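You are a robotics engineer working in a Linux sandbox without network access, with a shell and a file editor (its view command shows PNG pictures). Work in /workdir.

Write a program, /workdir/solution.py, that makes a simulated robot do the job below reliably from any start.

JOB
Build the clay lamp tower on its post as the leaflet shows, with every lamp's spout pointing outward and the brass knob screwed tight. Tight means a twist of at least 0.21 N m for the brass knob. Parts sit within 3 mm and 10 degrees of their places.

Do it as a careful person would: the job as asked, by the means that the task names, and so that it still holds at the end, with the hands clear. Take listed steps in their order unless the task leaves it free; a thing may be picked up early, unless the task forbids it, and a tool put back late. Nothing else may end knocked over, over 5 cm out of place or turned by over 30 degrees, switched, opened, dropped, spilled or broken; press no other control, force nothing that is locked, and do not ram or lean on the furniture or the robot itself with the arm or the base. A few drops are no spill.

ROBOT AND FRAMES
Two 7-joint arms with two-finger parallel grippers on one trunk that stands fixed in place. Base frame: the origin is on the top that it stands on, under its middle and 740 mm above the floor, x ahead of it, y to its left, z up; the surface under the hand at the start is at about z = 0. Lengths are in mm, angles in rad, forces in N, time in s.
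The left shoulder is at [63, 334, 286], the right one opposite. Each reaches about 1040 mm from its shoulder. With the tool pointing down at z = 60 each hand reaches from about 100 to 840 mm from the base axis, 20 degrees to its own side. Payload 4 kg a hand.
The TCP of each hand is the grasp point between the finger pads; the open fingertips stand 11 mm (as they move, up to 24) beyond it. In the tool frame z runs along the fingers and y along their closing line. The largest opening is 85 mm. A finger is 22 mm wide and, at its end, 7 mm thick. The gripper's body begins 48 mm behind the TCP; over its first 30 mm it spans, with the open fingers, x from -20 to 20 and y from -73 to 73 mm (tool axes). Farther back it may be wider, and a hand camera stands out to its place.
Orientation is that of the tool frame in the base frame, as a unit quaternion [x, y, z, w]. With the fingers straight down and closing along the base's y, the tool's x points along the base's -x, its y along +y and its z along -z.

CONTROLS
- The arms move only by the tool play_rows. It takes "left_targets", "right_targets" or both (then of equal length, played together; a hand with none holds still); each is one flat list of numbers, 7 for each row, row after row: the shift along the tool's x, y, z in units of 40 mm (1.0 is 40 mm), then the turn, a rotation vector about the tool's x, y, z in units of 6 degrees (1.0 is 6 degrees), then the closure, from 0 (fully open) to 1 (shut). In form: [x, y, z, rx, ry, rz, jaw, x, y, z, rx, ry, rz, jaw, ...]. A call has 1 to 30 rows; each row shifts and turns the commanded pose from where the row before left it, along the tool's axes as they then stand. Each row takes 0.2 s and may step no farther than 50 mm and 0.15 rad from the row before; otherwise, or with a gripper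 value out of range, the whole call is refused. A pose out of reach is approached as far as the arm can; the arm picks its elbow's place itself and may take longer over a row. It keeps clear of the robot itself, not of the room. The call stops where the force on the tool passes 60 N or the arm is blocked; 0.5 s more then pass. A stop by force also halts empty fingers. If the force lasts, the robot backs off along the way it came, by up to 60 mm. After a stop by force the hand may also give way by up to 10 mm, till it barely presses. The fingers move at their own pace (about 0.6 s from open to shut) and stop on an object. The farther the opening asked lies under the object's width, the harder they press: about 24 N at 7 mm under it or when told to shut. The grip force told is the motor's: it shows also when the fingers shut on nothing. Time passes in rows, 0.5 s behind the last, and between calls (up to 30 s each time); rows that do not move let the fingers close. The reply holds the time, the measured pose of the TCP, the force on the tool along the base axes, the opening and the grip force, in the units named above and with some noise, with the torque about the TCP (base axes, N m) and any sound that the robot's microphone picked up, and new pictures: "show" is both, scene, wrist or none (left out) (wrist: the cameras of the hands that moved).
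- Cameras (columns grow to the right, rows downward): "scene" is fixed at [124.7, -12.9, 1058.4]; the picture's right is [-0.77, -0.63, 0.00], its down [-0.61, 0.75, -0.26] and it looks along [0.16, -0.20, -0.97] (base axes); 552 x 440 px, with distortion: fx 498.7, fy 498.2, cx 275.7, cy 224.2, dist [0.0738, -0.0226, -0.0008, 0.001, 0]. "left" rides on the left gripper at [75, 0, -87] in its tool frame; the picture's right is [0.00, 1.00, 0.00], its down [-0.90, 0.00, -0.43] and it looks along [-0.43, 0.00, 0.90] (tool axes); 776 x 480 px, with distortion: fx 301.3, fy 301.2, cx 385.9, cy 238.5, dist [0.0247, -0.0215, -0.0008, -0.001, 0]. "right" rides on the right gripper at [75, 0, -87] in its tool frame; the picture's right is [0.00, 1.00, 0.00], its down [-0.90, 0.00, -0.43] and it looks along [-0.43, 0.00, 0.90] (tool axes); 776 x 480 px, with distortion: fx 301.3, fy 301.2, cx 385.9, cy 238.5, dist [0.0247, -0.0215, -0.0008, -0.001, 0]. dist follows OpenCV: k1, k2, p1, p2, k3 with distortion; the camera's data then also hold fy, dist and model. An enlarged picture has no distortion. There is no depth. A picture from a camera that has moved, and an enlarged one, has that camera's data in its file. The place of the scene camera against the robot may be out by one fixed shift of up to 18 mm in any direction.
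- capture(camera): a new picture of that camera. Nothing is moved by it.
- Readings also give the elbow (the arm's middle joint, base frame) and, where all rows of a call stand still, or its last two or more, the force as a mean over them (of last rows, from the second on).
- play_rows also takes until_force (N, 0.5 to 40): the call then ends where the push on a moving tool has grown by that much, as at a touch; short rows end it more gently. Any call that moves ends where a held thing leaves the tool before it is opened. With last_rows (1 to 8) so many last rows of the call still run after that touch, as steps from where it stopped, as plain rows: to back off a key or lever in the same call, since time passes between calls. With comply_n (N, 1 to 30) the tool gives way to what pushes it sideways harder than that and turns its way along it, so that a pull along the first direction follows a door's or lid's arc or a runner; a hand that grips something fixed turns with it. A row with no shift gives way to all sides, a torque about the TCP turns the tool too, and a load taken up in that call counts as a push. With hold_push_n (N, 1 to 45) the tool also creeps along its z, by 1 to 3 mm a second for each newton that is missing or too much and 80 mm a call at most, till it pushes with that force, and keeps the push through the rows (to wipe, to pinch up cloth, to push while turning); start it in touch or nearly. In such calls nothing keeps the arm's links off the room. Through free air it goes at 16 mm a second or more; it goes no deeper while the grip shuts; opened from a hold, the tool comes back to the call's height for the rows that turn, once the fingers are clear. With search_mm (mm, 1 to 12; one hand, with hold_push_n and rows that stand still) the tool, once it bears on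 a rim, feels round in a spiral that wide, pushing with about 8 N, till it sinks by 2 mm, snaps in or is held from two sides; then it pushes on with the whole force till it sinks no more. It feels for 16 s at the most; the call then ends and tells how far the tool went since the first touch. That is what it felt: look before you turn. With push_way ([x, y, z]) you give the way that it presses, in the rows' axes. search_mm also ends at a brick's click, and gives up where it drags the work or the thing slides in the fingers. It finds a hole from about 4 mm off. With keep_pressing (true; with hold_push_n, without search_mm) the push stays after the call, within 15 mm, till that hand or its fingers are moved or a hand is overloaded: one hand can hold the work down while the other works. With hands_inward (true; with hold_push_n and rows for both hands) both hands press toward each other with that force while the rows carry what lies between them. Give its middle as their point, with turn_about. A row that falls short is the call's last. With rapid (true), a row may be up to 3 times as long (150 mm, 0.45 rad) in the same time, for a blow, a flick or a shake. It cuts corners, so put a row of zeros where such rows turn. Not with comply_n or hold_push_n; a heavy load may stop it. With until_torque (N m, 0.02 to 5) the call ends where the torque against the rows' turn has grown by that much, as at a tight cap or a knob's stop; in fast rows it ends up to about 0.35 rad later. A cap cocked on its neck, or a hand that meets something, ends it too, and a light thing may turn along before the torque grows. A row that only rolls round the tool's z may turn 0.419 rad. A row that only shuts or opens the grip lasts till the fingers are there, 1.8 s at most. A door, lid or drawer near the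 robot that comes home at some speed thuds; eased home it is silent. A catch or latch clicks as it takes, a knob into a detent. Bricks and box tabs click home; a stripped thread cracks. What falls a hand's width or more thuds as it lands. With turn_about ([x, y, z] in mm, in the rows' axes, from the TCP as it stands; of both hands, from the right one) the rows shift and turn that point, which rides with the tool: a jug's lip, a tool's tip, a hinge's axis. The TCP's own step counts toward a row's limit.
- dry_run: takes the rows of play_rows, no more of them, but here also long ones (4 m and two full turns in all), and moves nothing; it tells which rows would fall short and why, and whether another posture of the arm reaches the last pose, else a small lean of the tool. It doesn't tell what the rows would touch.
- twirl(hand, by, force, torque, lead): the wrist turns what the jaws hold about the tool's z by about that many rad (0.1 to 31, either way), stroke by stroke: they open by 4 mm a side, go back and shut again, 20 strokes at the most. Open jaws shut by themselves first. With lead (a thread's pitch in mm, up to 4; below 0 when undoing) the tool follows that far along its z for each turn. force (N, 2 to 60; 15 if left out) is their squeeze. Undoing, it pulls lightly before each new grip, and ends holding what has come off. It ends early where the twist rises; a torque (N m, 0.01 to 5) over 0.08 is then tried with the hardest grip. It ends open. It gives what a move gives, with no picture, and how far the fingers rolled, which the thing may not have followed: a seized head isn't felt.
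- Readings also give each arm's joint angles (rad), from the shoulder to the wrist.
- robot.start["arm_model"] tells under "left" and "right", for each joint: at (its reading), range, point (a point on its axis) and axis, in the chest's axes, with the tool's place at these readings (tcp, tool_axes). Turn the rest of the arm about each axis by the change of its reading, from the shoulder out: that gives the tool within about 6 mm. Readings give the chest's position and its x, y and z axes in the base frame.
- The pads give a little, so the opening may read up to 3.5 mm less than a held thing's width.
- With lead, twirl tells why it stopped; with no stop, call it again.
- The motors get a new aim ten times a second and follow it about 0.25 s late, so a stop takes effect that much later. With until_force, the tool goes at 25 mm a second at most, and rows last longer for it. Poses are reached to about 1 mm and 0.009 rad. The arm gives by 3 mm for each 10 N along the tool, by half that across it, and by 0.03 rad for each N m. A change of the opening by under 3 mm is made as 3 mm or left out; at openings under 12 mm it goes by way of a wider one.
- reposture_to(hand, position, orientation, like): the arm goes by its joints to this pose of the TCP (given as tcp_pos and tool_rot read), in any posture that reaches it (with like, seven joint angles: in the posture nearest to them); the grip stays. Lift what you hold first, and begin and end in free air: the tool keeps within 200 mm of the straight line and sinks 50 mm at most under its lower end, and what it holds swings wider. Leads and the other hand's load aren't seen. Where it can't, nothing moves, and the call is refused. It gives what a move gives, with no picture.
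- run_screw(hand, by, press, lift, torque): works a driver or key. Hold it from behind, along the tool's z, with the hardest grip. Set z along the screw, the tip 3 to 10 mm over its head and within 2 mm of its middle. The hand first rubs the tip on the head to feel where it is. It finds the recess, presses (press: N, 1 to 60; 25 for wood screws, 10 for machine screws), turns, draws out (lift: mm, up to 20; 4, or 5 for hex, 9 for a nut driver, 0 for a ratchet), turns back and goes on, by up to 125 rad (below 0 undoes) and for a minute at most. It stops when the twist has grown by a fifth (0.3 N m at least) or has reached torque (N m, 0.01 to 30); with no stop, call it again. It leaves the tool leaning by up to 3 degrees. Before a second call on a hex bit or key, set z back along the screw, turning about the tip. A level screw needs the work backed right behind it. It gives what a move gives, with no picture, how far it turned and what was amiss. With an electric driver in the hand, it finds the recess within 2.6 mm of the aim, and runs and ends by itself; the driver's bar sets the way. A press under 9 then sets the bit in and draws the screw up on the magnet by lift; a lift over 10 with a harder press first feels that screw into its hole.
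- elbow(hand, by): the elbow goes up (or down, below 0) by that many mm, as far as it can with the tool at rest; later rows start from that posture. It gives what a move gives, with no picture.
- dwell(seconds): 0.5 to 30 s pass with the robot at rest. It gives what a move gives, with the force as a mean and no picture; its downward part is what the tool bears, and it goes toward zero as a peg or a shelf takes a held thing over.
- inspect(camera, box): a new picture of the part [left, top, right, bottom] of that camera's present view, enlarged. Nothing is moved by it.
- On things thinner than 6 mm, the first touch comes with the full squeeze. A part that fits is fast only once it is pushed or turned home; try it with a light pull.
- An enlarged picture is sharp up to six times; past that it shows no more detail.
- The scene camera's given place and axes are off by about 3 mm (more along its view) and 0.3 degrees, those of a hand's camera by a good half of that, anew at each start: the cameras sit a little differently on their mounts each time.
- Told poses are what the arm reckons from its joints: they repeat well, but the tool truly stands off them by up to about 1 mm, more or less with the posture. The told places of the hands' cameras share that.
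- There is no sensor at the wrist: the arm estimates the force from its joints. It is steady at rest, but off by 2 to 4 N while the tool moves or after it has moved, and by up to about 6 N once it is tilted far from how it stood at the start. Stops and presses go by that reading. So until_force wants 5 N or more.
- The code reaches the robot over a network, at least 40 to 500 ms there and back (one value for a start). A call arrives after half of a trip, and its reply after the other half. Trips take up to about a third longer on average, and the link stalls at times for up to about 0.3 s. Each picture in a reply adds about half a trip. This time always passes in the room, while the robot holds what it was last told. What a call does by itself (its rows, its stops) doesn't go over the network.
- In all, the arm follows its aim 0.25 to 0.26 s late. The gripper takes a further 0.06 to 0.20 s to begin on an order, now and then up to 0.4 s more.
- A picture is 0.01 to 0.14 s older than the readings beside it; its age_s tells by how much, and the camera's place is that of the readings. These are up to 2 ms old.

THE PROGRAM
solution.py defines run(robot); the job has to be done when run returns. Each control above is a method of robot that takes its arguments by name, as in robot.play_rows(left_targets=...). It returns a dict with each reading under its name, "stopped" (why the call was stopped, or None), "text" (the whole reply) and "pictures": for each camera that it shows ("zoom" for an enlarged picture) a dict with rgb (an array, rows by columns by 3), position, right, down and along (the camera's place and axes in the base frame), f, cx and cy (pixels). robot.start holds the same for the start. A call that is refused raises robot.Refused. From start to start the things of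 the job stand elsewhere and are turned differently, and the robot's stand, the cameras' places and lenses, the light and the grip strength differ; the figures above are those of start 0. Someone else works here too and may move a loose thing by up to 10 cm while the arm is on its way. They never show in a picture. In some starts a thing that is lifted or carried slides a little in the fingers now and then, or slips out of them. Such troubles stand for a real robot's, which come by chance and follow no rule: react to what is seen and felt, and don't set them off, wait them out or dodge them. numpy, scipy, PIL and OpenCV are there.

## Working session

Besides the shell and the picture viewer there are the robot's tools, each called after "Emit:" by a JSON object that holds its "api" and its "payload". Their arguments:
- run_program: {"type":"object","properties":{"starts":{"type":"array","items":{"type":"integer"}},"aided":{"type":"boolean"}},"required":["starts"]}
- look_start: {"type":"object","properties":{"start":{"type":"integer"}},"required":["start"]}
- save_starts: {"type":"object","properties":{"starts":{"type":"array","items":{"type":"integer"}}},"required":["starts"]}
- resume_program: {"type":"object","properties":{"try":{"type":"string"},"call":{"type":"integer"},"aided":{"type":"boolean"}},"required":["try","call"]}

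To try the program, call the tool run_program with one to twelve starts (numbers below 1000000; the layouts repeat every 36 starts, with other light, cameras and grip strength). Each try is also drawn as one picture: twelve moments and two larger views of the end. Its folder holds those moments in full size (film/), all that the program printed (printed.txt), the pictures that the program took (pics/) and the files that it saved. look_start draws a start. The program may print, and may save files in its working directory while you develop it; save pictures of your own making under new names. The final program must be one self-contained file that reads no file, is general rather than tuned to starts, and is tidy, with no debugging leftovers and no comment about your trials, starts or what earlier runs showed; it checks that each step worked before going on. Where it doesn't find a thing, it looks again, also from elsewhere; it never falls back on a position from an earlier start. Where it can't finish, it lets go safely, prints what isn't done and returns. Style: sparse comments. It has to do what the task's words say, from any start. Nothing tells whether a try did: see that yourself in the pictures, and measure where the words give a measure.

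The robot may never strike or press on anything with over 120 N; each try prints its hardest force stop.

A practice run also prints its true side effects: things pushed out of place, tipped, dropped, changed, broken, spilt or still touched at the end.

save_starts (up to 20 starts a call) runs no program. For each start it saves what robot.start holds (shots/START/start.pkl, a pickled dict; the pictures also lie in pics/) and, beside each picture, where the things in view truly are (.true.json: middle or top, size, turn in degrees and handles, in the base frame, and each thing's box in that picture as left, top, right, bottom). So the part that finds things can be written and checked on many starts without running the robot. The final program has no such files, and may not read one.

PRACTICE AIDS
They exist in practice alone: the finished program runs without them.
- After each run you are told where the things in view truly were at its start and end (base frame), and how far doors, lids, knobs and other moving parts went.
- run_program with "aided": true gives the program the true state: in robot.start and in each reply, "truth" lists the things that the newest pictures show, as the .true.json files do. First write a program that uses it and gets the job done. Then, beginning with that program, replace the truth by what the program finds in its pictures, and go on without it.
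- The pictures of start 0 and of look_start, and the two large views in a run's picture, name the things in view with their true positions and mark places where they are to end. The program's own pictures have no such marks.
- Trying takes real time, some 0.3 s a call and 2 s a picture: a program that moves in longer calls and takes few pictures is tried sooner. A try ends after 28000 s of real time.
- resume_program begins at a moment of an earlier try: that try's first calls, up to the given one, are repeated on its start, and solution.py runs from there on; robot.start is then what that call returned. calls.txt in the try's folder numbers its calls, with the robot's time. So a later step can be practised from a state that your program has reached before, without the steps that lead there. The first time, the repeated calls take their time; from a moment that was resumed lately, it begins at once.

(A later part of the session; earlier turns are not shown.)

```bash
cd /workdir && cat src/35_table.py src/40_plan.py
```

```text
# ---------------------------------------------------------------- the table

CELL, CORNER = 2.0, np.array([-200.0, -900.0])
CELLS = np.stack(np.meshgrid(np.arange(550), np.arange(900), indexing="ij"), -1) * CELL + CORNER
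CLUTTER, LEAFLET, LEAFLET_SLOPE, FENCE, WALL = 100.0, 275.0, 1.65, 232.0, 1500.0


def cells(points):
    index = np.clip((points[..., :2] - CORNER) / CELL + 0.5, 0, np.array(CELLS.shape[:2]) - 1).astype(np.int32)
    return index[..., 0], index[..., 1]


def disc(radius):
    return cv2.getStructuringElement(cv2.MORPH_ELLIPSE, (2 * round(radius / CELL) + 1,) * 2)


def stamp(heights, pieces):
    """The height map raised to the tops of convex pieces."""
    drawn = np.zeros(CELLS.shape[:2], np.float32)
    for piece in sorted(pieces, key=lambda piece: piece[:, 2].max()):
        cv2.fillConvexPoly(drawn, cv2.convexHull(np.column_stack(cells(piece)[::-1])), float(piece[:, 2].max()))
    return np.maximum(heights, drawn)


def mosaic(sights, height):
    """The mean of what the views show on a level plane; 0 where none does."""
    plane = np.dstack([CELLS, np.full(CELLS.shape[:2], height)])
    layers = np.array([sample(shown, view.project(plane)[0]) for view, shown in sights])
    return np.nansum(layers, 0) / np.maximum(np.isfinite(layers).sum(0), 1, dtype=np.float32)


def patches(mask, close, least):
    """The cell centres of each connected patch that covers at least so many square mm."""
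    mask = cv2.morphologyEx(cv2.morphologyEx(mask.astype(np.uint8), cv2.MORPH_OPEN, disc(6)), cv2.MORPH_CLOSE, disc(close))
    count, labels, stats, _ = cv2.connectedComponentsWithStats(mask)
    return [CELLS[labels == i].astype(np.float32) for i in range(1, count) if stats[i, 4] * CELL ** 2 > least]


def spots(kind, seen, count):
    """Where the part's footprint matches the mosaic best: point and heading."""
    bearings = np.arange(0, kind.period, rad(7.5)) if 0 < kind.period < np.pi else [0.0]
    half, scores = int(np.abs(kind.pieces[..., :2]).max() * 1.1 / CELL) + 12, []
    for bearing in bearings:
        inside = (stamp(0, apply(pose([*CELLS[half, half], 1], spin(bearing)), kind.pieces)) > 0)[:2 * half + 1, :2 * half + 1]
        inside = inside.astype(np.float32)
        around = cv2.dilate(inside, disc(16)) - cv2.dilate(inside, disc(6))
        scores.append(cv2.filter2D(seen, -1, inside / inside.sum() - around / around.sum()))
    score, found = np.max(scores, 0), []
    while len(found) < count and score.max() > 0.25:
        cell = np.unravel_index(score.argmax(), score.shape)
        found.append((CELLS[cell], bearings[np.argmax([layer[cell] for layer in scores])]))
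        cv2.circle(score, (int(cell[1]), int(cell[0])), int(30 / CELL), 0, -1)
    return found


class Table:
    """What stands where."""

    def __init__(self):
        self.things = []
        self.level = self.ground = np.zeros(CELLS.shape[:2], np.float32)
        self.wall, self.mishaps = -np.inf, []

    def all(self, kind):
        return [thing for thing in self.things if thing.kind is kind]

    def pieces(self, without=None):
        return [piece for thing in self.things if thing is not without for piece in thing.pieces]

    def sights(self, thing, views, held=None):
        """The thing's colour in each view, unknown where something nearer or of the same colour is."""
        others = [(other.kind.colours & thing.kind.colours, piece) for other in self.things
                  if other not in (held, *thing.parts) for piece in other.pieces]
        range_of = lambda view, point: np.linalg.norm(point - view.frame[:3, 3])
        return [(view, view.showing(thing.kind.colours, [piece for alike, piece in others if alike or
                                                         range_of(view, piece.mean(0)) < range_of(view, thing.middle)]))
                for view in views]

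    def gauge(self, thing):
        """A function that tells how far the part would float above what it can rest on, and whether anything props it."""
        lowest, highest = cv2.erode(self.level, disc(6)), cv2.dilate(stamp(self.level, self.pieces(thing)), disc(6))

        def support(frame):
            points, gap = apply(frame, thing.kind.pieces.reshape(-1, 3)), frame[2, 3] - self.level[cells(frame[:3, 3])]
            low, high = points[:, 2] - lowest[cells(points)], points[:, 2] - highest[cells(points)]
            if tilt(frame) > 0.01 or abs(gap) > 5:
                gap = min(low.min(), 0) + max(high.min(), 0)
            return gap, (low - high)[high < 2].any()

        return support

    def find(self, views):
        """Looks for all the parts that are not accounted for, on the table and then higher up on the tower."""
        for group in ([FOOT], TIERS, [SHORT_BEAD, TALL_BEAD], [RED_LAMP], [YELLOW_LAMP, KNOB]):
            ledges = [thing.pose[2, 3] + 30 for thing in self.things if thing.placed and thing.kind in (FOOT, *TIERS)]
            for height in [20] + ledges + [POST_TOP + 12] * bool(ledges):
                missing = {kind: max(STEPS.count(kind), 1) - len(self.all(kind)) for kind in group}
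                for thing in self.candidates(missing, views, height) if any(missing.values()) else ():
                    if missing[thing.kind] and all(np.linalg.norm(other.middle - thing.middle) > 28 for other in self.things):
                        missing[thing.kind] -= 1
                        self.things += [thing] + [Thing(POST, thing.pose)] * (thing.kind is FOOT)
                        self.things[-1].placed = thing.placed = thing.kind is FOOT
        for kind in TIERS:
            if self.all(FOOT) and not self.all(kind):
                self.find_fallen(kind, views)

    def find_fallen(self, kind, views, step=6):
        """Looks for a tier that lies aslant: it fills the space where the views agree on clay that no other part explains."""
        grid = np.moveaxis(np.indices((140, 210, 70)), 0, -1) * step + np.r_[self.all(FOOT)[0].pose[:2, 3] - [440, 630], -102]
        sights = [(view, view.showing(kind.colours, self.pieces())) for view in views]
        votes = sum(np.nan_to_num(3 * sample(shown, view.project(grid)[0]) - 2) for view, shown in sights)
        votes = np.where(grid[..., 2] < 0, -4, np.clip(votes, -4, 4))
        inner = np.pad(np.ones(np.array(votes.shape) - 34, bool), 17)
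        hubs = np.argsort(-ndimage.gaussian_filter(np.maximum(votes, 0), 8) * (votes >= 0) * inner, axis=None)[:3000]
        votes = (votes + ndimage.maximum_filter(votes, 3)).ravel()
        rings = (kind.seats[:, None] + 14 * ring_of(4)).reshape(-1, 2)
        plate = np.concatenate([rings, 0.35 * kind.seats, 0.6 * kind.seats])
        points = np.r_[np.column_stack([plate, np.full(len(plate), RING_TOP / 2)]), [[0, 0, 28]] * 2] - kind.middle
        found = []
        for axes in Rotation.random(6000, random_state=0).as_matrix():
            score = votes[hubs[:, None] + (points @ axes.T / step).round().astype(int) @ (np.array(inner.strides))].sum(1)
            found.append((score.max(), pose(grid.reshape(-1, 3)[hubs[score.argmax()]] - axes @ kind.middle[0], axes)))
        starts = np.array([frame for _, frame in sorted(found, key=lambda entry: -entry[0])[:10]])
        near = sorted(sights, key=lambda sight: -self.how_well(sight, starts[0, :3, 3]))[:5]
        poses, misfit, seen = fit(kind, starts, near, FREE, (14, 12, 10, 8, 6, 4, 3, 3))
        frame, misfit, seen = best_of(poses, misfit + (seen < 0.7 * seen.max()), seen)
        note("   fallen", kind.name, Thing(kind, frame).middle, "tilt %.0f m%.2f n%d" % (np.degrees(tilt(frame)), misfit, seen), "votes", max(s for s, _ in found))  # dev
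        if misfit < 1.7 and seen > 60:
            self.things.append(Thing(kind, frame))

    def candidates(self, missing, views, height):
        """What looks like a missing part with its middle at about that height, the likeliest first."""
        colours = next(iter(missing)).colours
        known = [piece for thing in self.things if thing.kind.colours == colours for piece in thing.pieces]
        sights = [(view, view.showing(colours, known)) for view in views]
        seen, found = mosaic(sights, height), []
        if height > 20:
            seen[np.linalg.norm(CELLS - self.all(FOOT)[0].pose[:2, 3], axis=-1) > 150] = 0
        for kind in (kind for kind in missing if missing[kind]):
            for point, bearing in spots(kind, seen, sum(missing.values()) + 2):
                near = sorted(sights, key=lambda sight: -self.how_well(sight, np.r_[point, height]))[:4]
                frame, misfit, count = locate(kind, np.r_[point, height - 12 + kind.height / 2], spin(bearing), near)
                thing = Thing(kind, frame)
                note("   cand", kind.name, thing.middle, round(np.degrees(tilt(frame))), round(misfit, 2), count) if height > 20 else 0  # dev
                if misfit < 1.7 + kind.gloss and count >= 24 and -35 < thing.pieces[..., 2].min() - height < 10:
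                    found.append((misfit, thing))
        return [thing for _, thing in sorted(found, key=lambda entry: entry[0])]

    def move_tower(self, part, frame):
        """Shifts and turns all that is built so that one part of it comes to stand at `frame`."""
        motion = pose([*frame[:2, 3], part.pose[2, 3]], frame[:3, :3]) @ np.linalg.inv(part.pose)
        for thing in self.things:
            if thing.placed:
                thing.pose = motion @ thing.pose

    def find_tower(self, views):
        """Finds what is built so far, in case it has been moved."""
        tower = joined([thing for thing in self.things if thing.placed and thing.kind is not POST])
        sights = [(view, view.showing(tower.kind.colours)) for view in views]
        near = sorted(sights, key=lambda sight: -self.how_well(sight, tower.middle))[:3]
        frame, misfit, _ = best_of(*fit(tower.kind, tower.pose, near, ON_LEVEL))
        note("   whole tower", frame[:3, 3] - tower.pose[:3, 3], misfit)  # dev
        for point, _ in spots(FOOT, mosaic(sights, 20), 2) if misfit > 1.3 else ():
            starts = pose([*point, 0], spin(np.arange(20) * np.pi / 10))
            found = best_of(*fit(tower.kind, starts, near, ON_LEVEL, (24, 18, 12, 8, 6, 4, 3)))
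            note("   whole tower at", point, found[0][:3, 3] - tower.pose[:3, 3], found[1])  # dev
            if found[1] < misfit - 0.2:
                frame, misfit, _ = found
        self.move_tower(tower, frame)

    def is_gone(self, thing, views):
        """Whether a part that was in its place has clearly been knocked out of it."""
        near = sorted(self.sights(thing, views), key=lambda sight: -self.how_well(sight, thing.middle))[:3]
        frame, misfit, seen = refit(thing, near, NEARLY_LEVEL)
        note("   still there?", thing.kind.name, "m%.2f n%d d%s r%s" % (misfit, seen, *change(thing.pose, frame, np.eye(3))))  # dev
        return seen > 15 and (misfit > 1.8 or apart(frame, thing.pose) > 7 or turned(frame, thing.pose) > rad(15))

    @staticmethod
    def how_well(sight, point):
        view, shown = sight
        around = point + 20 * np.column_stack([ring_of(8), np.zeros(8)])
        return np.isfinite(sample(shown, view.project(around)[0])).mean() - np.linalg.norm(point - view.frame[:3, 3]) / 1000

    def chart(self, views):
        """Maps the boards, the leaflet and whatever else is not bare table, and fences off the walls ahead and to the right."""
        covers = [view.cover(self.pieces()) for view in views]
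        plane = lambda image, height: mosaic([(view, np.where(view.hidden, np.float32(np.nan), image(view, cover)))
                                              for view, cover in zip(views, covers)], height)
        boards = [cv2.minAreaRect(patch) for patch in patches(plane(lambda v, c: v.colours["wood"], BOARD) > 0.5, 12, 20000)]
        self.level = stamp(0, [np.column_stack([cv2.boxPoints(box), np.full(4, BOARD)]) for box in boards if max(box[1]) < 330])
        bare = plane(lambda v, c: np.maximum(np.maximum(v.colours["table"], v.colours["wood"]), c), 4) > 0.25
        self.ground = np.maximum(self.level, CLUTTER * cv2.morphologyEx((~bare).astype(np.float32), cv2.MORPH_OPEN, disc(10)))
        leaflet = np.zeros(CELLS.shape[:2], bool)
        tint, near = mosaic([(view, view.tint) for view in views], 0), cv2.dilate(self.level, disc(110)) > 0
        paper = tint < np.median(tint[near & (self.level == 0)]) - 0.04
        for patch in patches(paper & (CELLS[..., 0] > np.median(CELLS[near, 0])), 16, 15000):
            leaflet[cells(patch)] = near[cells(patch)].any()
        behind = np.maximum.accumulate(leaflet, 0)
        self.ground = np.maximum(self.ground, np.minimum(behind * (10 + behind.cumsum(0) * CELL * LEAFLET_SLOPE), LEAFLET)).astype(np.float32)
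        if self.level.any():
            low, high = CELLS[self.level > 0].min(0), CELLS[self.level > 0].max(0)
            self.wall = low[1] - FENCE
            self.ground[(CELLS[..., 1] < self.wall) | (CELLS[..., 0] > high[0] + FENCE)] = WALL


# ---------------------------------------------------------------- planning

PLAY, SPOUT, TOPPLES = 14.0, 8.0, rad(46)
AZIMUTHS = np.arange(24) * np.pi / 12
LEANS = rad([-65, -50, -35, -18, 0, 18, 35, 48, 56, 63, 71, 80, 90, 105, 125, 145])


def fingertip(opening):
    """How far the fingertips stand beyond the TCP."""
    return np.sqrt(57.15 ** 2 - (opening / 2 - 5) ** 2) - 32.9


def boxes(step, *spans):
    """Points on the faces of boxes (x, y, z ranges), mirrored in y."""
    points = []
    for span in spans:
        grid = np.stack(np.meshgrid(*[np.linspace(a, b, int(np.ceil((b - a) / step)) + 1) for a, b in span]), -1).reshape(-1, 3)
        points.append(grid[((grid == grid.min(0)) | (grid == grid.max(0))).any(1)])
    points = np.concatenate(points)
    return np.concatenate([points, points[points[:, 1] > 0] * [1, -1, 1]]).astype(np.float32)


def hand_shape(width):
    """Points on the fingers and on the rest of the hand, as it opens round a part of that width."""
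    half, tip = width / 2, fingertip(width)
    out = half + PLAY / 2
    fingers = boxes(5, ((-7.5, 7.5), (half, out + 7), (tip - 1, tip)), ((-11, 11), (half, out + 7), (tip - 38, tip - 3)),
                    ((-8, 8), (out + 7, out + 14), (tip - 42, tip - 7)))
    body = boxes(13, ((-18, 18), (half, out + 33), (-55, tip - 43)), ((-20, 20), (0, 62 + out / 3.3), (-98, -48)),
                 ((-55, -32), (0, 22), (-122, -85)), ((-37, 97), (0, 21), (-117, -100)), ((63, 97), (0, 21), (-100, -84)),
                 ((35, 80), (0, 47), (-175, -133)))
    tube = [np.column_stack([(38 if z > -160 else 47) * ring_of(20), np.full(20, z)]) for z in np.arange(-100, -340, -15)]
    return fingers, np.concatenate([body] + tube).astype(np.float32)


def length_of(kind):
    return kind.width + SPOUT if kind in LAMPS else kind.height


def grips_of(kind, lengthwise=False):
    """Tool poses in the part's frame (by azimuth, lean and place on the pads) and what speaks against each.

    A part is taken across, or lengthwise where nothing else will do."""
    if lengthwise and not kind.period:
        azimuth, roll, depth = np.meshgrid(AZIMUTHS, [0, np.pi], [6.0, 9.0], indexing="ij")
        axes = spin(azimuth) @ turn([np.pi / 2, 0, 0]) @ spin(roll)
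        return pose(kind.middle - axes[..., 2] * (fingertip(kind.height) - depth)[..., None], axes), 0.06 * (13 - depth)
    low, high = kind.band
    azimuth, lean, height, depth = (grid.reshape(len(AZIMUTHS), len(LEANS), -1) for grid in np.meshgrid(
        AZIMUTHS, LEANS, np.linspace(max(low, high - 14), high + 2, 6), [4.0, 8.0, 12.0, 18.0], indexing="ij"))
    axes, tip = tool_axes(azimuth, lean), fingertip(length_of(kind) if lengthwise else kind.width)
    tools = pose(height[..., None] * UP - axes[..., 2] * (tip - depth)[..., None], axes)
    band = apply(np.linalg.inv(tools), np.outer(np.arange(low, high + 0.1, 0.5), UP))
    touch = ((np.abs(band[..., 0]) < 9.5) & (np.abs(band[..., 2] - tip + 18) < 16)).sum(-1) / 2
    cost = np.where(touch < 5, np.inf, 0.25 * np.maximum(12 - touch, 0)) + 0.06 * np.maximum(13 - depth, 0) + 2 * (depth < 6)
    if kind.period > np.pi:
        askew = np.abs(wrap(azimuth, np.pi))
        cost += np.where((askew > rad(50)) == lengthwise, askew ** 2, np.inf)
    elif kind.period:
        cost[apply(tools, np.concatenate(hand_shape(kind.width))[::3])[..., 2].min(-1) < RING_TOP + 2.5] = np.inf
    return shifted(tools, [SPOUT / 2 * lengthwise, 0, 0]), cost


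class Room:
    """The space that one arm may use: over all that stands on the table, and under the other arm. `slack` widens it."""

    def __init__(self, table, arm, other, without, slack):
        self.slack, self.mishaps = slack, table.mishaps
        self.load = apply(arm.grip, arm.held.kind.points) if arm.held else None
        columns = [solid((0, 50), (WALL, 50))] + [solid((0, 50, *a.base), (335, 50, *a.base)) for a in (arm, other)]
        chain = [*other.forward(other.joints[None])[2][0, [1, 3, 5]], other.at[:3, 3]]
        links = [solid((WALL - z + radius, radius, x, y)) for a, b, radius in zip(chain, chain[1:], (65, 60, 110))
                 for x, y, z in np.linspace(a, b, 12)]
        limits = np.dstack([stamp(table.ground, table.pieces(without) + columns), stamp(0, links)])
        self.maps = {distance: cv2.dilate(limits, disc(distance)) for distance in (0, 2, 6, 8, 16)}
        self.maps[45] = cv2.dilate(cv2.dilate(self.maps[16], disc(15)), disc(14))

    def clearance(self, points, *distances):
        index, height = cells(points), points[..., 2]
        limits = [self.maps[distance][index] for distance in distances]
        return [np.minimum(height - limit[..., 0], WALL - limit[..., 1] - height).min(-1) for limit in limits]

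    def crowding(self, tools, shape):
        """For each tool pose: 0 with room to spare, more where it is tight or went wrong before, infinite at a touch."""
        cost = np.zeros(len(tools))
        for first in range(0, len(tools), 500):
            part = tools[first:first + 500].astype(np.float32)
            fingers, wider = self.clearance(apply(part, shape[0]), 2 - self.slack, 6)
            body, widest = self.clearance(apply(part, shape[1]), 8 - self.slack, 16)
            touch = (fingers < 1.8 - self.slack) | (body < 4 - self.slack)
            cost[first:first + 500] = np.where(touch, np.inf, ramp(wider, 4.5, 1.5) + ramp(widest, 14, 2))
        for mishap in self.mishaps:
            cost += 3 * (apart(tools, mishap) < 25) * (np.abs(tools[:, :3, 1] @ mishap[:3, 1]) * (tools[:, :3, 2] @ mishap[:3, 2]) > 0.92)
        return cost

    def clear(self, path, joint_points, shape, load=None):
        """Whether the forearm and the hand keep clear on the way and, while up high, the load as well."""
        forearm = joint_points[:, [3]] + np.linspace(0, 1, 8)[:, None] * (joint_points[:, [5]] - joint_points[:, [3]])
        dense = np.concatenate([path[:1], between(path[:-1], path[1:], 3).reshape(-1, 4, 4)])
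        load = self.load if load is None else load
        if load is not None:
            hits = self.clearance(apply(dense, load), 8 - self.slack)[0] < 4
            if hits[dense[:, 2, 3] > HOVER - 5].any() and not hits[0]:
                return False
        return self.clearance(forearm, 45)[0].min() > 50 and np.isfinite(self.crowding(dense, shape)).all()


def awkward(arm, tools):
    """A quick guess at how badly the poses suit the arm."""
    wrist = tools[..., :3, 3] - WRIST * tools[..., :3, 2] - arm.points[1]
    facing = (unit(tools[..., :2, 0] + tools[..., :2, 2]) * unit(wrist[..., :2])).sum(-1)
    far = np.maximum(np.linalg.norm(wrist, axis=-1), np.linalg.norm(wrist + (hovering(tools) - tools)[..., :3, 3], axis=-1))
    near = np.linalg.norm(wrist, axis=-1)
    return np.where((near < 250) | (far > 728), np.inf, 0.35 * (1 - facing) + ramp(near, 330, 250) + ramp(far, 640, 730))


def strain(arm, joints, paths):
    """Plays the paths through: their cost, the joint angles and the joints' places."""
    angles, places, misses = arm.follow(joints, paths)
    margin = np.minimum(angles - arm.limits[:, 0], arm.limits[:, 1] - angles)
    cost = 3 * np.maximum(0.3 - margin.min(1), 0).sum(-1) + 0.06 * np.abs(np.diff(angles, axis=1)).sum((1, 2))
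    elbow = places[:, :, 3, 1] - arm.wall - ELBOW
    cost += ramp(np.abs(angles[..., 5]).min(1), 0.3, 0.05) + 1.5 * ramp(elbow.min(1), 60, 0)
    fails = (margin[:, 1:].min((1, 2)) < 0.03) | (misses.max(1) > 3) | (elbow.min(1) < np.minimum(elbow[:, 0], 0))
    return np.where(fails, np.inf, cost), angles, places


class Routes:
    """For each goal the better of the two ways round: up, across, and straight down onto it."""

    ACROSS, DOWN = 18, 4

    def __init__(self, arm, joints, starts, goals):
        starts, over = np.broadcast_to(hovering(starts), goals.shape), hovering(goals)
        paths = np.concatenate([np.concatenate([starts[:, None], arm.swing(starts, over, long_way, self.ACROSS - 1),
                                                between(over, goals, self.DOWN)], 1) for long_way in (0, 1)])
        cost, angles, places = strain(arm, np.tile(np.broadcast_to(joints, (len(goals), 7)), (2, 1)), paths)
        best = cost.reshape(2, -1).argmin(0) * len(goals) + np.arange(len(goals))
        self.cost, self.paths, self.places, self.joints = cost[best], paths[best], places[best], angles[best, self.ACROSS - 1]

    def clear(self, index, room, shape, load=None):
        return room.clear(self.paths[index], self.places[index], shape, load)


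def slant(tools):
    """The cost of a leaning hand, above all with the camera underneath or fingers that do not close level."""
    cost = 0.8 * (1 + tools[..., 2, 2]) + 3 * tools[..., 2, 1] ** 2 + 2.5 * np.minimum(tools[..., 2, 0], 0) ** 2
    return np.where(tools[..., 2, 2] > 0.05, np.inf, cost)


Plan = namedtuple("Plan", "cost arm grip width path direct")


def plan_reach(arm, room, goals, width, cost=0.0):
    """The best of the tool poses: its index, the way to over it and the cost."""
    shape = hand_shape(width)
    cost = cost + slant(goals) + np.minimum(awkward(arm, goals), 5) + room.crowding(goals, shape)
    index = np.argsort(cost)[:min(120, np.isfinite(cost).sum())]
    if len(index):
        routes = Routes(arm, arm.joints, arm.at, goals[index])
        cost = cost[index] + routes.cost
        for i in np.argsort(cost)[:min(40, np.isfinite(cost).sum())]:
            if routes.clear(i, room, shape) and arm.can_follow(routes.paths[i]):
                return index[i], routes.paths[i, :Routes.ACROSS], cost[i]
    note("   no reach", arm.hand, len(goals), len(index), np.isfinite(cost).sum(), arm.joints)  # dev


def plan_fetch(arms, rooms, thing, targets, active):
    """The best arm, grip and way over the part, such that it can then be brought to one of the targets."""
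    shape, (grips, cost) = hand_shape(thing.kind.width), grips_of(thing.kind)
    picks = thing.pose @ grips
    places = targets[:, None, None, None] @ grips
    options = []
    for arm, room in zip(arms, rooms):
        at_pick = cost + slant(picks) + awkward(arm, picks)
        at_pick[np.isfinite(at_pick)] += room.crowding(picks[np.isfinite(at_pick)], shape)
        total = at_pick + slant(places) + awkward(arm, places)
        total[np.isfinite(total)] += room.crowding(places[np.isfinite(total)], shape)
        best = np.argsort(total.min(-1), axis=None)[:160]
        index = np.unravel_index(best[np.isfinite(total.min(-1).flat[best])], total.shape[:-1])
        index += (total.argmin(-1)[index],)
        if len(index[0]):
            there = Routes(arm, arm.joints, arm.at, picks[index[1:]])
            onward = Routes(arm, there.joints, picks[index[1:]], places[index])
            total = total[index] + there.cost + onward.cost + 0.3 * (arm is not active)
            options += [(total[i], arm, room, there, onward, i, grips[index[1:]][i]) for i in np.flatnonzero(np.isfinite(total))]
    for total, arm, room, there, onward, i, grip in sorted(options, key=lambda option: option[0])[:60]:
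        load = apply(np.linalg.inv(grip), thing.kind.points)
        if there.clear(i, room, shape) and onward.clear(i, room, shape, load) and arm.can_follow(there.paths[i]):
            return Plan(total, arm, grip, thing.kind.width, there.paths[i, :Routes.ACROSS], True)


def ways_down(kind, grips, width):
    """For each grip the tool poses that set the part down on the origin, and their cost: upright is best."""
    upright = [grips] if kind.flip is None else [grips, kind.flip @ grips]
    leaning = [np.broadcast_to(frame, grips.shape) for frame in pose(axes=tool_axes(0.0, LEANS[LEANS < rad(85)]))]
    tools = np.stack(upright + leaning, 1)
    parts = tools @ np.linalg.inv(grips)[:, None]
    under = apply(parts, kind.middle)[..., 0, :]
    under[..., 2] = apply(parts, kind.points)[..., 2].min(-1)
    tools, lean = shifted(tools, -under), tilt(parts) if kind.flip is None else np.abs(wrap(tilt(parts), np.pi))
    scrapes = apply(tools, np.concatenate(hand_shape(width))[::3])[..., 2].min(-1) < 1
    return tools, np.where(scrapes | (lean > kind.rests[-1] + 0.3), np.inf, 2 * (lean > 0.02) + 2 * lean + 4 * (lean > TOPPLES))


def plan_shift(arms, rooms, thing, active):
    """The best arm, grip and way over the part, only to set it down again where it is easier to take."""
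    kind, plans = thing.kind, []
    for lengthwise in range(1 + (length_of(kind) > kind.width)):
        for arm, room in zip(arms, rooms):
            width, (grips, cost) = (length_of(kind) if lengthwise else kind.width) - 2 * room.slack, grips_of(kind, lengthwise)
            picks = thing.pose @ grips
            usable, crowding = np.isfinite(cost + slant(picks) + awkward(arm, picks)), np.zeros(cost.shape)
            crowding[usable] = room.crowding(picks[usable], hand_shape(width))
            usable &= np.isfinite(crowding)
            if usable.any():
                tools, rest = ways_down(kind, grips[usable], width)
                cost[usable] += (rest + slant(tools)).min(1) + 0.3 * (arm is not active)
                cost[~usable] = np.inf
                index = *np.indices(cost.shape[:2]).reshape(2, -1), (cost + crowding).argmin(-1).ravel()
                found = plan_reach(arm, room, picks[index], width, cost[index])
                plans += [Plan(found[2], arm, grips[index][found[0]], width, found[1], False)] if found else []
    return min(plans, key=lambda plan: plan.cost, default=None)
```

```bash
cd /workdir && sed -n 1,290p src/50_job.py
```

```text
# ---------------------------------------------------------------- the job

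HIGH, STAND_OFF, KNOB_REST, SEATED, ASKEW = 325.0, 70.0, 183.0, 3.5, rad(7)
GUARD, TWIST, PITCH, ATTEMPTS = 9.0, 0.32, 1.0, 7
OFFSETS = np.array([(x, y, z) for x in range(-200, 201, 50) for y in range(-200, 201, 50) for z in (0, 50) if np.hypot(x, y) < 230], float)


class Job:
    def __init__(self, robot):
        self.robot, self.table = robot, Table()
        self.arms = [Arm(robot, hand) for hand in ("left", "right")]
        self.active, self.centre = None, (self.arms[0].at[:2, 3] + self.arms[1].at[:2, 3]) / 2
        self.stack, self.done, self.tried, self.post_heading, self.jammed = FOOT.height, [], [], 0.0, False

    def other(self, arm):
        return self.arms[arm is self.arms[0]]

    def room(self, arm, without=None, slack=0):
        """With a part in hand the room is a little wider, so that a plan once begun still fits."""
        return Room(self.table, arm, self.other(arm), without or arm.held, 2 if arm.held else slack)

    def todo(self):
        steps = list(STEPS)
        for thing in self.done:
            steps.remove(thing.kind)
        return steps

    # ------------------------------------------------------------ looking

    def post_at(self, arm, ahead, aside):
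        """A pose high over the work, with the hand straight down and the camera ahead."""
        point = np.array([np.clip(self.centre[0], 300, 400) + ahead, self.centre[1] + arm.side * aside]) - arm.base
        least = 340 if arm.base[1] - arm.wall < 200 else 220
        return pose([*(arm.base + unit(point) * np.clip(np.linalg.norm(point), least, 570)), HIGH], tool_axes(0.0))

    def cross(self, arm, goal):
        """Takes an empty hand up and over to a high pose."""
        arm.rise(HOVER)
        for height in (HIGH, HIGH, 295, HOVER):
            routes = Routes(arm, arm.joints, shifted(arm.at, UP * (height - arm.at[2, 3])), goal[None])
            path = routes.paths[0, :Routes.ACROSS]
            if np.isfinite(routes.cost[0]) and arm.can_follow(path):
                return arm.go(path)
            arm.raise_elbow()
        note("   reposture", arm.hand, arm.joints, arm.at[:3, 3], goal[:3, 3], routes.cost)  # dev
        arm.move(shifted(arm.at, UP * (HIGH - arm.at[2, 3])), 25)
        arm.read(self.robot.reposture_to(hand=arm.hand, position=goal[:3, 3].tolist(), like=[0, 0.3, 0, 1.6, 0, 1.2, 0],
                                         orientation=Rotation.from_matrix(goal[:3, :3]).as_quat().tolist()))

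    def park(self, arm, far=False):
        aside = max(470, 520 - self.centre[1]) if arm.side > 0 else 520 if far else 470
        goal = self.post_at(arm, 230 if far else -80, aside)
        if apart(arm.at, goal) > 10:
            self.cross(arm, goal)
            arm.raise_elbow()

    def begin(self):
        """Turns the cameras to the work and finds its middle."""
        for arm in self.arms:
            arm.rise(HIGH)
        for arm in self.arms:
            arm.pictures = [self.robot.start["pictures"][arm.hand], arm.picture()]
            self.cross(arm, pose([400, arm.at[1, 3], HIGH], tool_axes(0.0)))
            arm.raise_elbow()
            arm.pictures.append(arm.picture())
            arm.camera = Camera(arm.pictures)
        views = [View(arm.camera, picture) for arm in self.arms for picture in arm.pictures[1:]]
        for self.centre, _ in spots(FOOT, mosaic([(view, view.showing(FOOT.colours)) for view in views], 15), 1):
            note("centre", self.centre)  # dev
            self.arms[1].wall = self.centre[1] - 610

    def survey(self, shift=0.0):
        """Pictures the whole table and finds every loose part anew."""
        for arm in sorted(self.arms, key=lambda arm: -arm.side * (arm.at[1, 3] - self.centre[1])):
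            arm.set_jaw(FULL_OPENING)
            self.park(arm)
        views = []
        for arm in self.arms:
            pictures = []
            for ahead, aside in ((130, 390), (130, 110), (-80, 110), (-80, 390)):
                self.cross(arm, self.post_at(arm, ahead + shift, aside - abs(shift)))
                pictures.append(arm.picture())
            if not self.table.things:
                arm.camera = Camera(arm.pictures + pictures)
            views += [View(arm.camera, picture) for picture in pictures]
            self.park(arm)
        self.active, self.table.things = None, [thing for thing in self.table.things if thing.placed and self.done]
        if self.done:
            self.table.find_tower(views)
            for lamp in [thing for thing in self.done if thing.kind in LAMPS and self.table.is_gone(thing, views)]:
                self.done.remove(lamp)
                self.table.things.remove(lamp)
        self.table.find(views)
        self.table.chart(views)
        self.arms[1].wall = self.table.wall
        report(self, views)  # dev
        if not self.table.all(FOOT):
            raise Trouble("the foot was not found")

    def study(self, arm, thing, count):
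        """Enlarged views of a thing from places near the hand where the fingers and their load don't hide it."""
        wide, room, start, views = arm.view(), self.room(arm), arm.at, []
        rim, bare = wide.outline(thing.kind, thing.pose[None])
        score = np.nan_to_num(sample((~wide.hidden).astype(np.float32), wide.project(rim[bare] - OFFSETS[:, None])[0])).mean(1)
        sight = thing.middle - wide.frame[:3, 3] - OFFSETS
        facing = thing.pose[:3, 2] * np.sign(thing.pose[2, 2]) if thing.kind in LAMPS else UP
        score -= np.linalg.norm(OFFSETS * [1, 1, 3], axis=1) / 2000 + 0.6 * (1 + unit(sight) @ facing)
        goals, shape = shifted(np.broadcast_to(start, (len(OFFSETS), 4, 4)), OFFSETS), hand_shape(arm.jaw - PLAY)
        for _ in range(count):
            paths = between(arm.at, goals, 6)
            cost, _, places = strain(arm, arm.joints, paths)
            for i in np.argsort(0.1 * cost - score)[:np.isfinite(cost).sum()]:
                if room.clear(paths[i], places[i], shape) and arm.can_follow(paths[i]):
                    arm.go(goals[i])
                    score += np.minimum(np.linalg.norm((OFFSETS - OFFSETS[i])[:, :2], axis=1), 150) / 400
                    note("   look", thing.kind.name, OFFSETS[i])  # dev
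                    break
            views.append(arm.view(thing))
        return views

    def look_down(self, point, distances):
        """Brings either camera over the point, or short of it by one of the distances."""
        goals = pose([0, 0, HOVER], tool_axes(AZIMUTHS, 0.3))
        goals[:, :2, 3] = point[:2] - (goals @ self.arms[0].mount)[:, :2, 3]
        goals = np.concatenate([shifted(goals, -distance * unit(goals[:, :3, 0] * [1, 1, 0])) for distance in distances])
        return self.reach(goals, FULL_OPENING - PLAY)[0]

    def examine(self, thing):
        """Finds out closely how a loose part lies."""
        views = self.study(self.look_down(thing.middle, (0, 120)), thing, 2)
        sights = self.table.sights(thing, views)
        thing.pose, misfit, seen = locate(thing.kind, thing.middle, thing.pose[:3, :3], sights, self.table.gauge(thing))
        check(self, "examine", thing, misfit, seen, views)  # dev
        if misfit > 1.2 or seen < 20:
            raise Trouble(f"the {thing.kind.name} is not where it was")

    def confirm(self, arm, thing):
        """Makes sure that the part still lies before the fingers; gives the view and the pose that it shows."""
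        view = arm.view(thing)
        frame, misfit, seen = refit(thing, self.table.sights(thing, [view]), NEARLY_STILL, reaches=(8, 6, 4, 3),
                                    axes=thing.pose[:3, :3] if thing.kind in LAMPS else np.eye(3))
        check(self, "confirm d%s r%s" % change(thing.pose, frame, arm.at[:3, :3]), Thing(thing.kind, frame, [thing]), misfit, seen, [view])  # dev
        if seen > 8 and (misfit > 1.9 + thing.kind.gloss or apart(frame, thing.pose) > (4 if turned(frame, thing.pose) < ASKEW else 8)):
            raise Trouble(f"the {thing.kind.name} has been moved")
        return view, frame

    def follow(self, arm):
        """Finds out how the part sits in the fingers by now; tells whether that could be seen."""
        thing = arm.held
        if not arm.holds():
            raise Trouble(f"the {thing.kind.name} is not in the fingers")
        view = arm.view(thing)
        frame, match = arm.imprint.follow(view, thing.pose)
        followed(self, arm, view, frame, match)  # dev
        if match > 0.35:
            arm.grip, thing.pose = np.linalg.inv(arm.at) @ frame, frame
        return match > 0.35

    # ------------------------------------------------------------ the tower

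    @property
    def top(self):
        """The highest part of the tower that stands out enough to be measured."""
        return [thing for thing in self.table.all(FOOT) + self.done if thing.kind in (FOOT, *TIERS)][-1]

    @property
    def post(self):
        return self.table.all(POST)[0]

    def measure_tower(self, arm, count):
        """Finds the tower closely by its top part and the lamps on that."""
        top = joined([self.top] + [lamp for lamp in self.done if lamp.kind in LAMPS and lamp.pose[2, 3] > self.top.pose[2, 3]])
        for _ in range(2):
            views = self.study(arm, top, count)
            frame, misfit, seen = best_of(*fit(top.kind, top.pose, self.table.sights(top, views, arm.held), ON_LEVEL))
            check(self, "tower d%s r%.1f" % ((frame - top.pose)[:3, 3], np.degrees(wrap(heading(frame) - heading(top.pose)))), Thing(top.kind, frame, top.parts), misfit, seen, views)  # dev
            # Past a load, little shows of the foot: that counts for less than what was seen before.
            if arm.held and self.top.kind is FOOT and seen >= 10 and misfit <= 1.3 and apart(frame, top.pose) < 5:
                return self.table.move_tower(top, shifted(top.pose, 0.35 * (frame - top.pose)[:3, 3]))
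            if seen >= 20 and misfit <= 1.3:
                return self.table.move_tower(top, frame)
        if seen >= 20 or not arm.held or apart(frame, top.pose) > 8:
            raise Trouble("the tower is not where it was")

    def measure_post(self):
        """Finds the heading of the square post from straight above."""
        arm = self.look_down(self.post.middle, (0,))
        self.measure_tower(arm, 1)
        goal = shifted(arm.at, (self.post.pose - arm.at @ arm.mount @ pose(arm.camera.offset))[:3, 3] * [1, 1, 0])
        arm.go([goal, shifted(goal, UP * (235 - goal[2, 3]))])
        view = arm.view(self.post)
        square, clearness = view.square_near(self.post.pose[:3, 3] + UP * POST_TOP, 9)
        post_truth(self, view, square, clearness)  # dev
        if clearness < 1.3:
            raise Trouble("the post's square was not made out")
        self.post_heading = heading(square)

    def seats(self, kind):
        """All the poses in which the part would be in its place."""
        if kind in LAMPS:
            tier = self.table.all(TIERS[LAMPS.index(kind)])[0]
            rings = tier.pose @ pose([[*seat, RING_TOP - PEG] for seat in tier.kind.seats], spin(np.arctan2(*tier.kind.seats.T[::-1])))
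            return np.array([ring for ring in rings if all(apart(ring, thing.pose) > 25 for thing in self.done if thing.kind is kind)])
        bearings = self.post_heading + np.arange(4) * np.pi / 2 if kind in TIERS else np.arange(12) * np.pi / 6
        seats = pose([*self.post.pose[:2, 3], KNOB_REST if kind is KNOB else self.stack], spin(bearings))
        return seats if kind.flip is None else np.concatenate([seats, seats @ kind.flip])

    def accept(self, thing):
        """Counts the part as built in if it sits in one of its places."""
        seats = self.seats(thing.kind)
        seat, frame = seats[apart(seats, thing.pose).argmin()], thing.kind.plain(thing.pose)
        askew = abs(wrap(heading(frame) - heading(seat))) if thing.kind in LAMPS else 0
        if apart(frame, seat) < 4 and max(askew, tilt(frame)) < ASKEW:
            thing.pose, thing.placed = pose(seat[:3, 3], spin(heading(frame))), True
            self.done.append(thing)
            self.stack += thing.kind.height * (thing.kind not in LAMPS)
        return thing.placed

    def verify(self, arm, thing):
        """Looks at a part that has just been let go. A bead, which does not show against the clay, was felt going home."""
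        if thing.kind.flip is None:
            views = self.study(arm, thing, 1)
            frame, misfit, seen = refit(thing, self.table.sights(thing, views), NEARLY_LEVEL)
            check(self, "verify d%s r%s" % change(thing.pose, frame, np.eye(3)), Thing(thing.kind, frame, thing.parts), misfit, seen, views)  # dev
            if misfit > 1.2:
                return False
            thing.pose = frame
        return self.accept(thing)

    # ------------------------------------------------------------ handling

    def take_over(self, arm):
        if self.active is not arm and self.active:
            self.park(self.active)
        self.active = arm

    def reach(self, goals, width, without=None):
        """Brings either empty hand over one of the tool poses."""
        def effort(arm):
            return awkward(arm, goals).min() + np.linalg.norm(goals[0, :2, 3] - arm.base) / 500 + 0.5 * (arm is not self.active)

        for arm in sorted(self.arms, key=effort):
            self.take_over(arm)
            arm.raise_elbow()
            found = plan_reach(arm, self.room(arm, without), goals, width)
            if found:
                arm.set_jaw(width + PLAY)
                arm.go(found[1])
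                return arm, found[0]
        raise Trouble("no arm gets there")

    def free_spots(self, thing, origin):
        """A few places beside the tower with room round them; for a part that stood well on one side, on the other."""
        heights, radius = stamp(self.table.ground, self.table.pieces(thing)), np.abs(thing.kind.pieces[..., :2]).max()
        flat = (heights == self.table.level) & (cv2.morphologyEx(heights, cv2.MORPH_GRADIENT, disc(2)) == 0)
        space = cv2.distanceTransform(flat.astype(np.uint8), cv2.DIST_L2, 5) * CELL - radius
        sides = np.array([[np.clip(self.centre[0], 350, 390), self.centre[1] + side] for side in (-240, 240)])
        away = np.min([np.linalg.norm(CELLS - side, axis=-1) for side in sides
                       if tilt(origin) > 0.01 or np.linalg.norm(origin[:2, 3] - side) > 120], 0)
        score = np.minimum(space, 45) - away / 10 - np.linalg.norm(CELLS - thing.middle[:2], axis=-1) / 50
        score[space < 8] = -np.inf
        for arm in self.arms:
            score -= 40 * ramp(np.linalg.norm(CELLS - arm.base, axis=-1), 330, 230)
        for _ in range(5):
            cell = np.unravel_index(score.argmax(), score.shape)
            if np.isfinite(score[cell]):
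                yield np.r_[CELLS[cell], heights[cell]]
                score[np.linalg.norm(CELLS - CELLS[cell], axis=-1) < 110] = -np.inf

    def choose(self, thing):
        """A plan to pick the part up for its place, or else to set it down better. What goes on the post must stand first."""
        ready = thing.kind in LAMPS or tilt(thing.pose) < 0.01
        rooms = lambda slack=0: [self.room(arm, thing, slack) for arm in self.arms]
        dump_state(self, thing)  # dev
        for limit in (6, np.inf):
            plan = plan_fetch(self.arms, rooms(), thing, self.seats(thing.kind), self.active) if ready else plan_shift(self.arms, rooms(), thing, self.active)
            if plan and plan.cost < limit and self.active in (None, plan.arm):
                return plan
            self.take_over(None)
        for slack, far in ((0, False), (0, True), (2, True), (2, False)):
            self.park(self.arms[1], far)
            plan = plan_shift(self.arms, rooms(slack), thing, None)
            if plan:
                return plan
        raise Trouble(f"there is no way to take the {thing.kind.name}")

    def descend(self, arm, goal, what):
        """Lowers the open fingers round a part."""
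```

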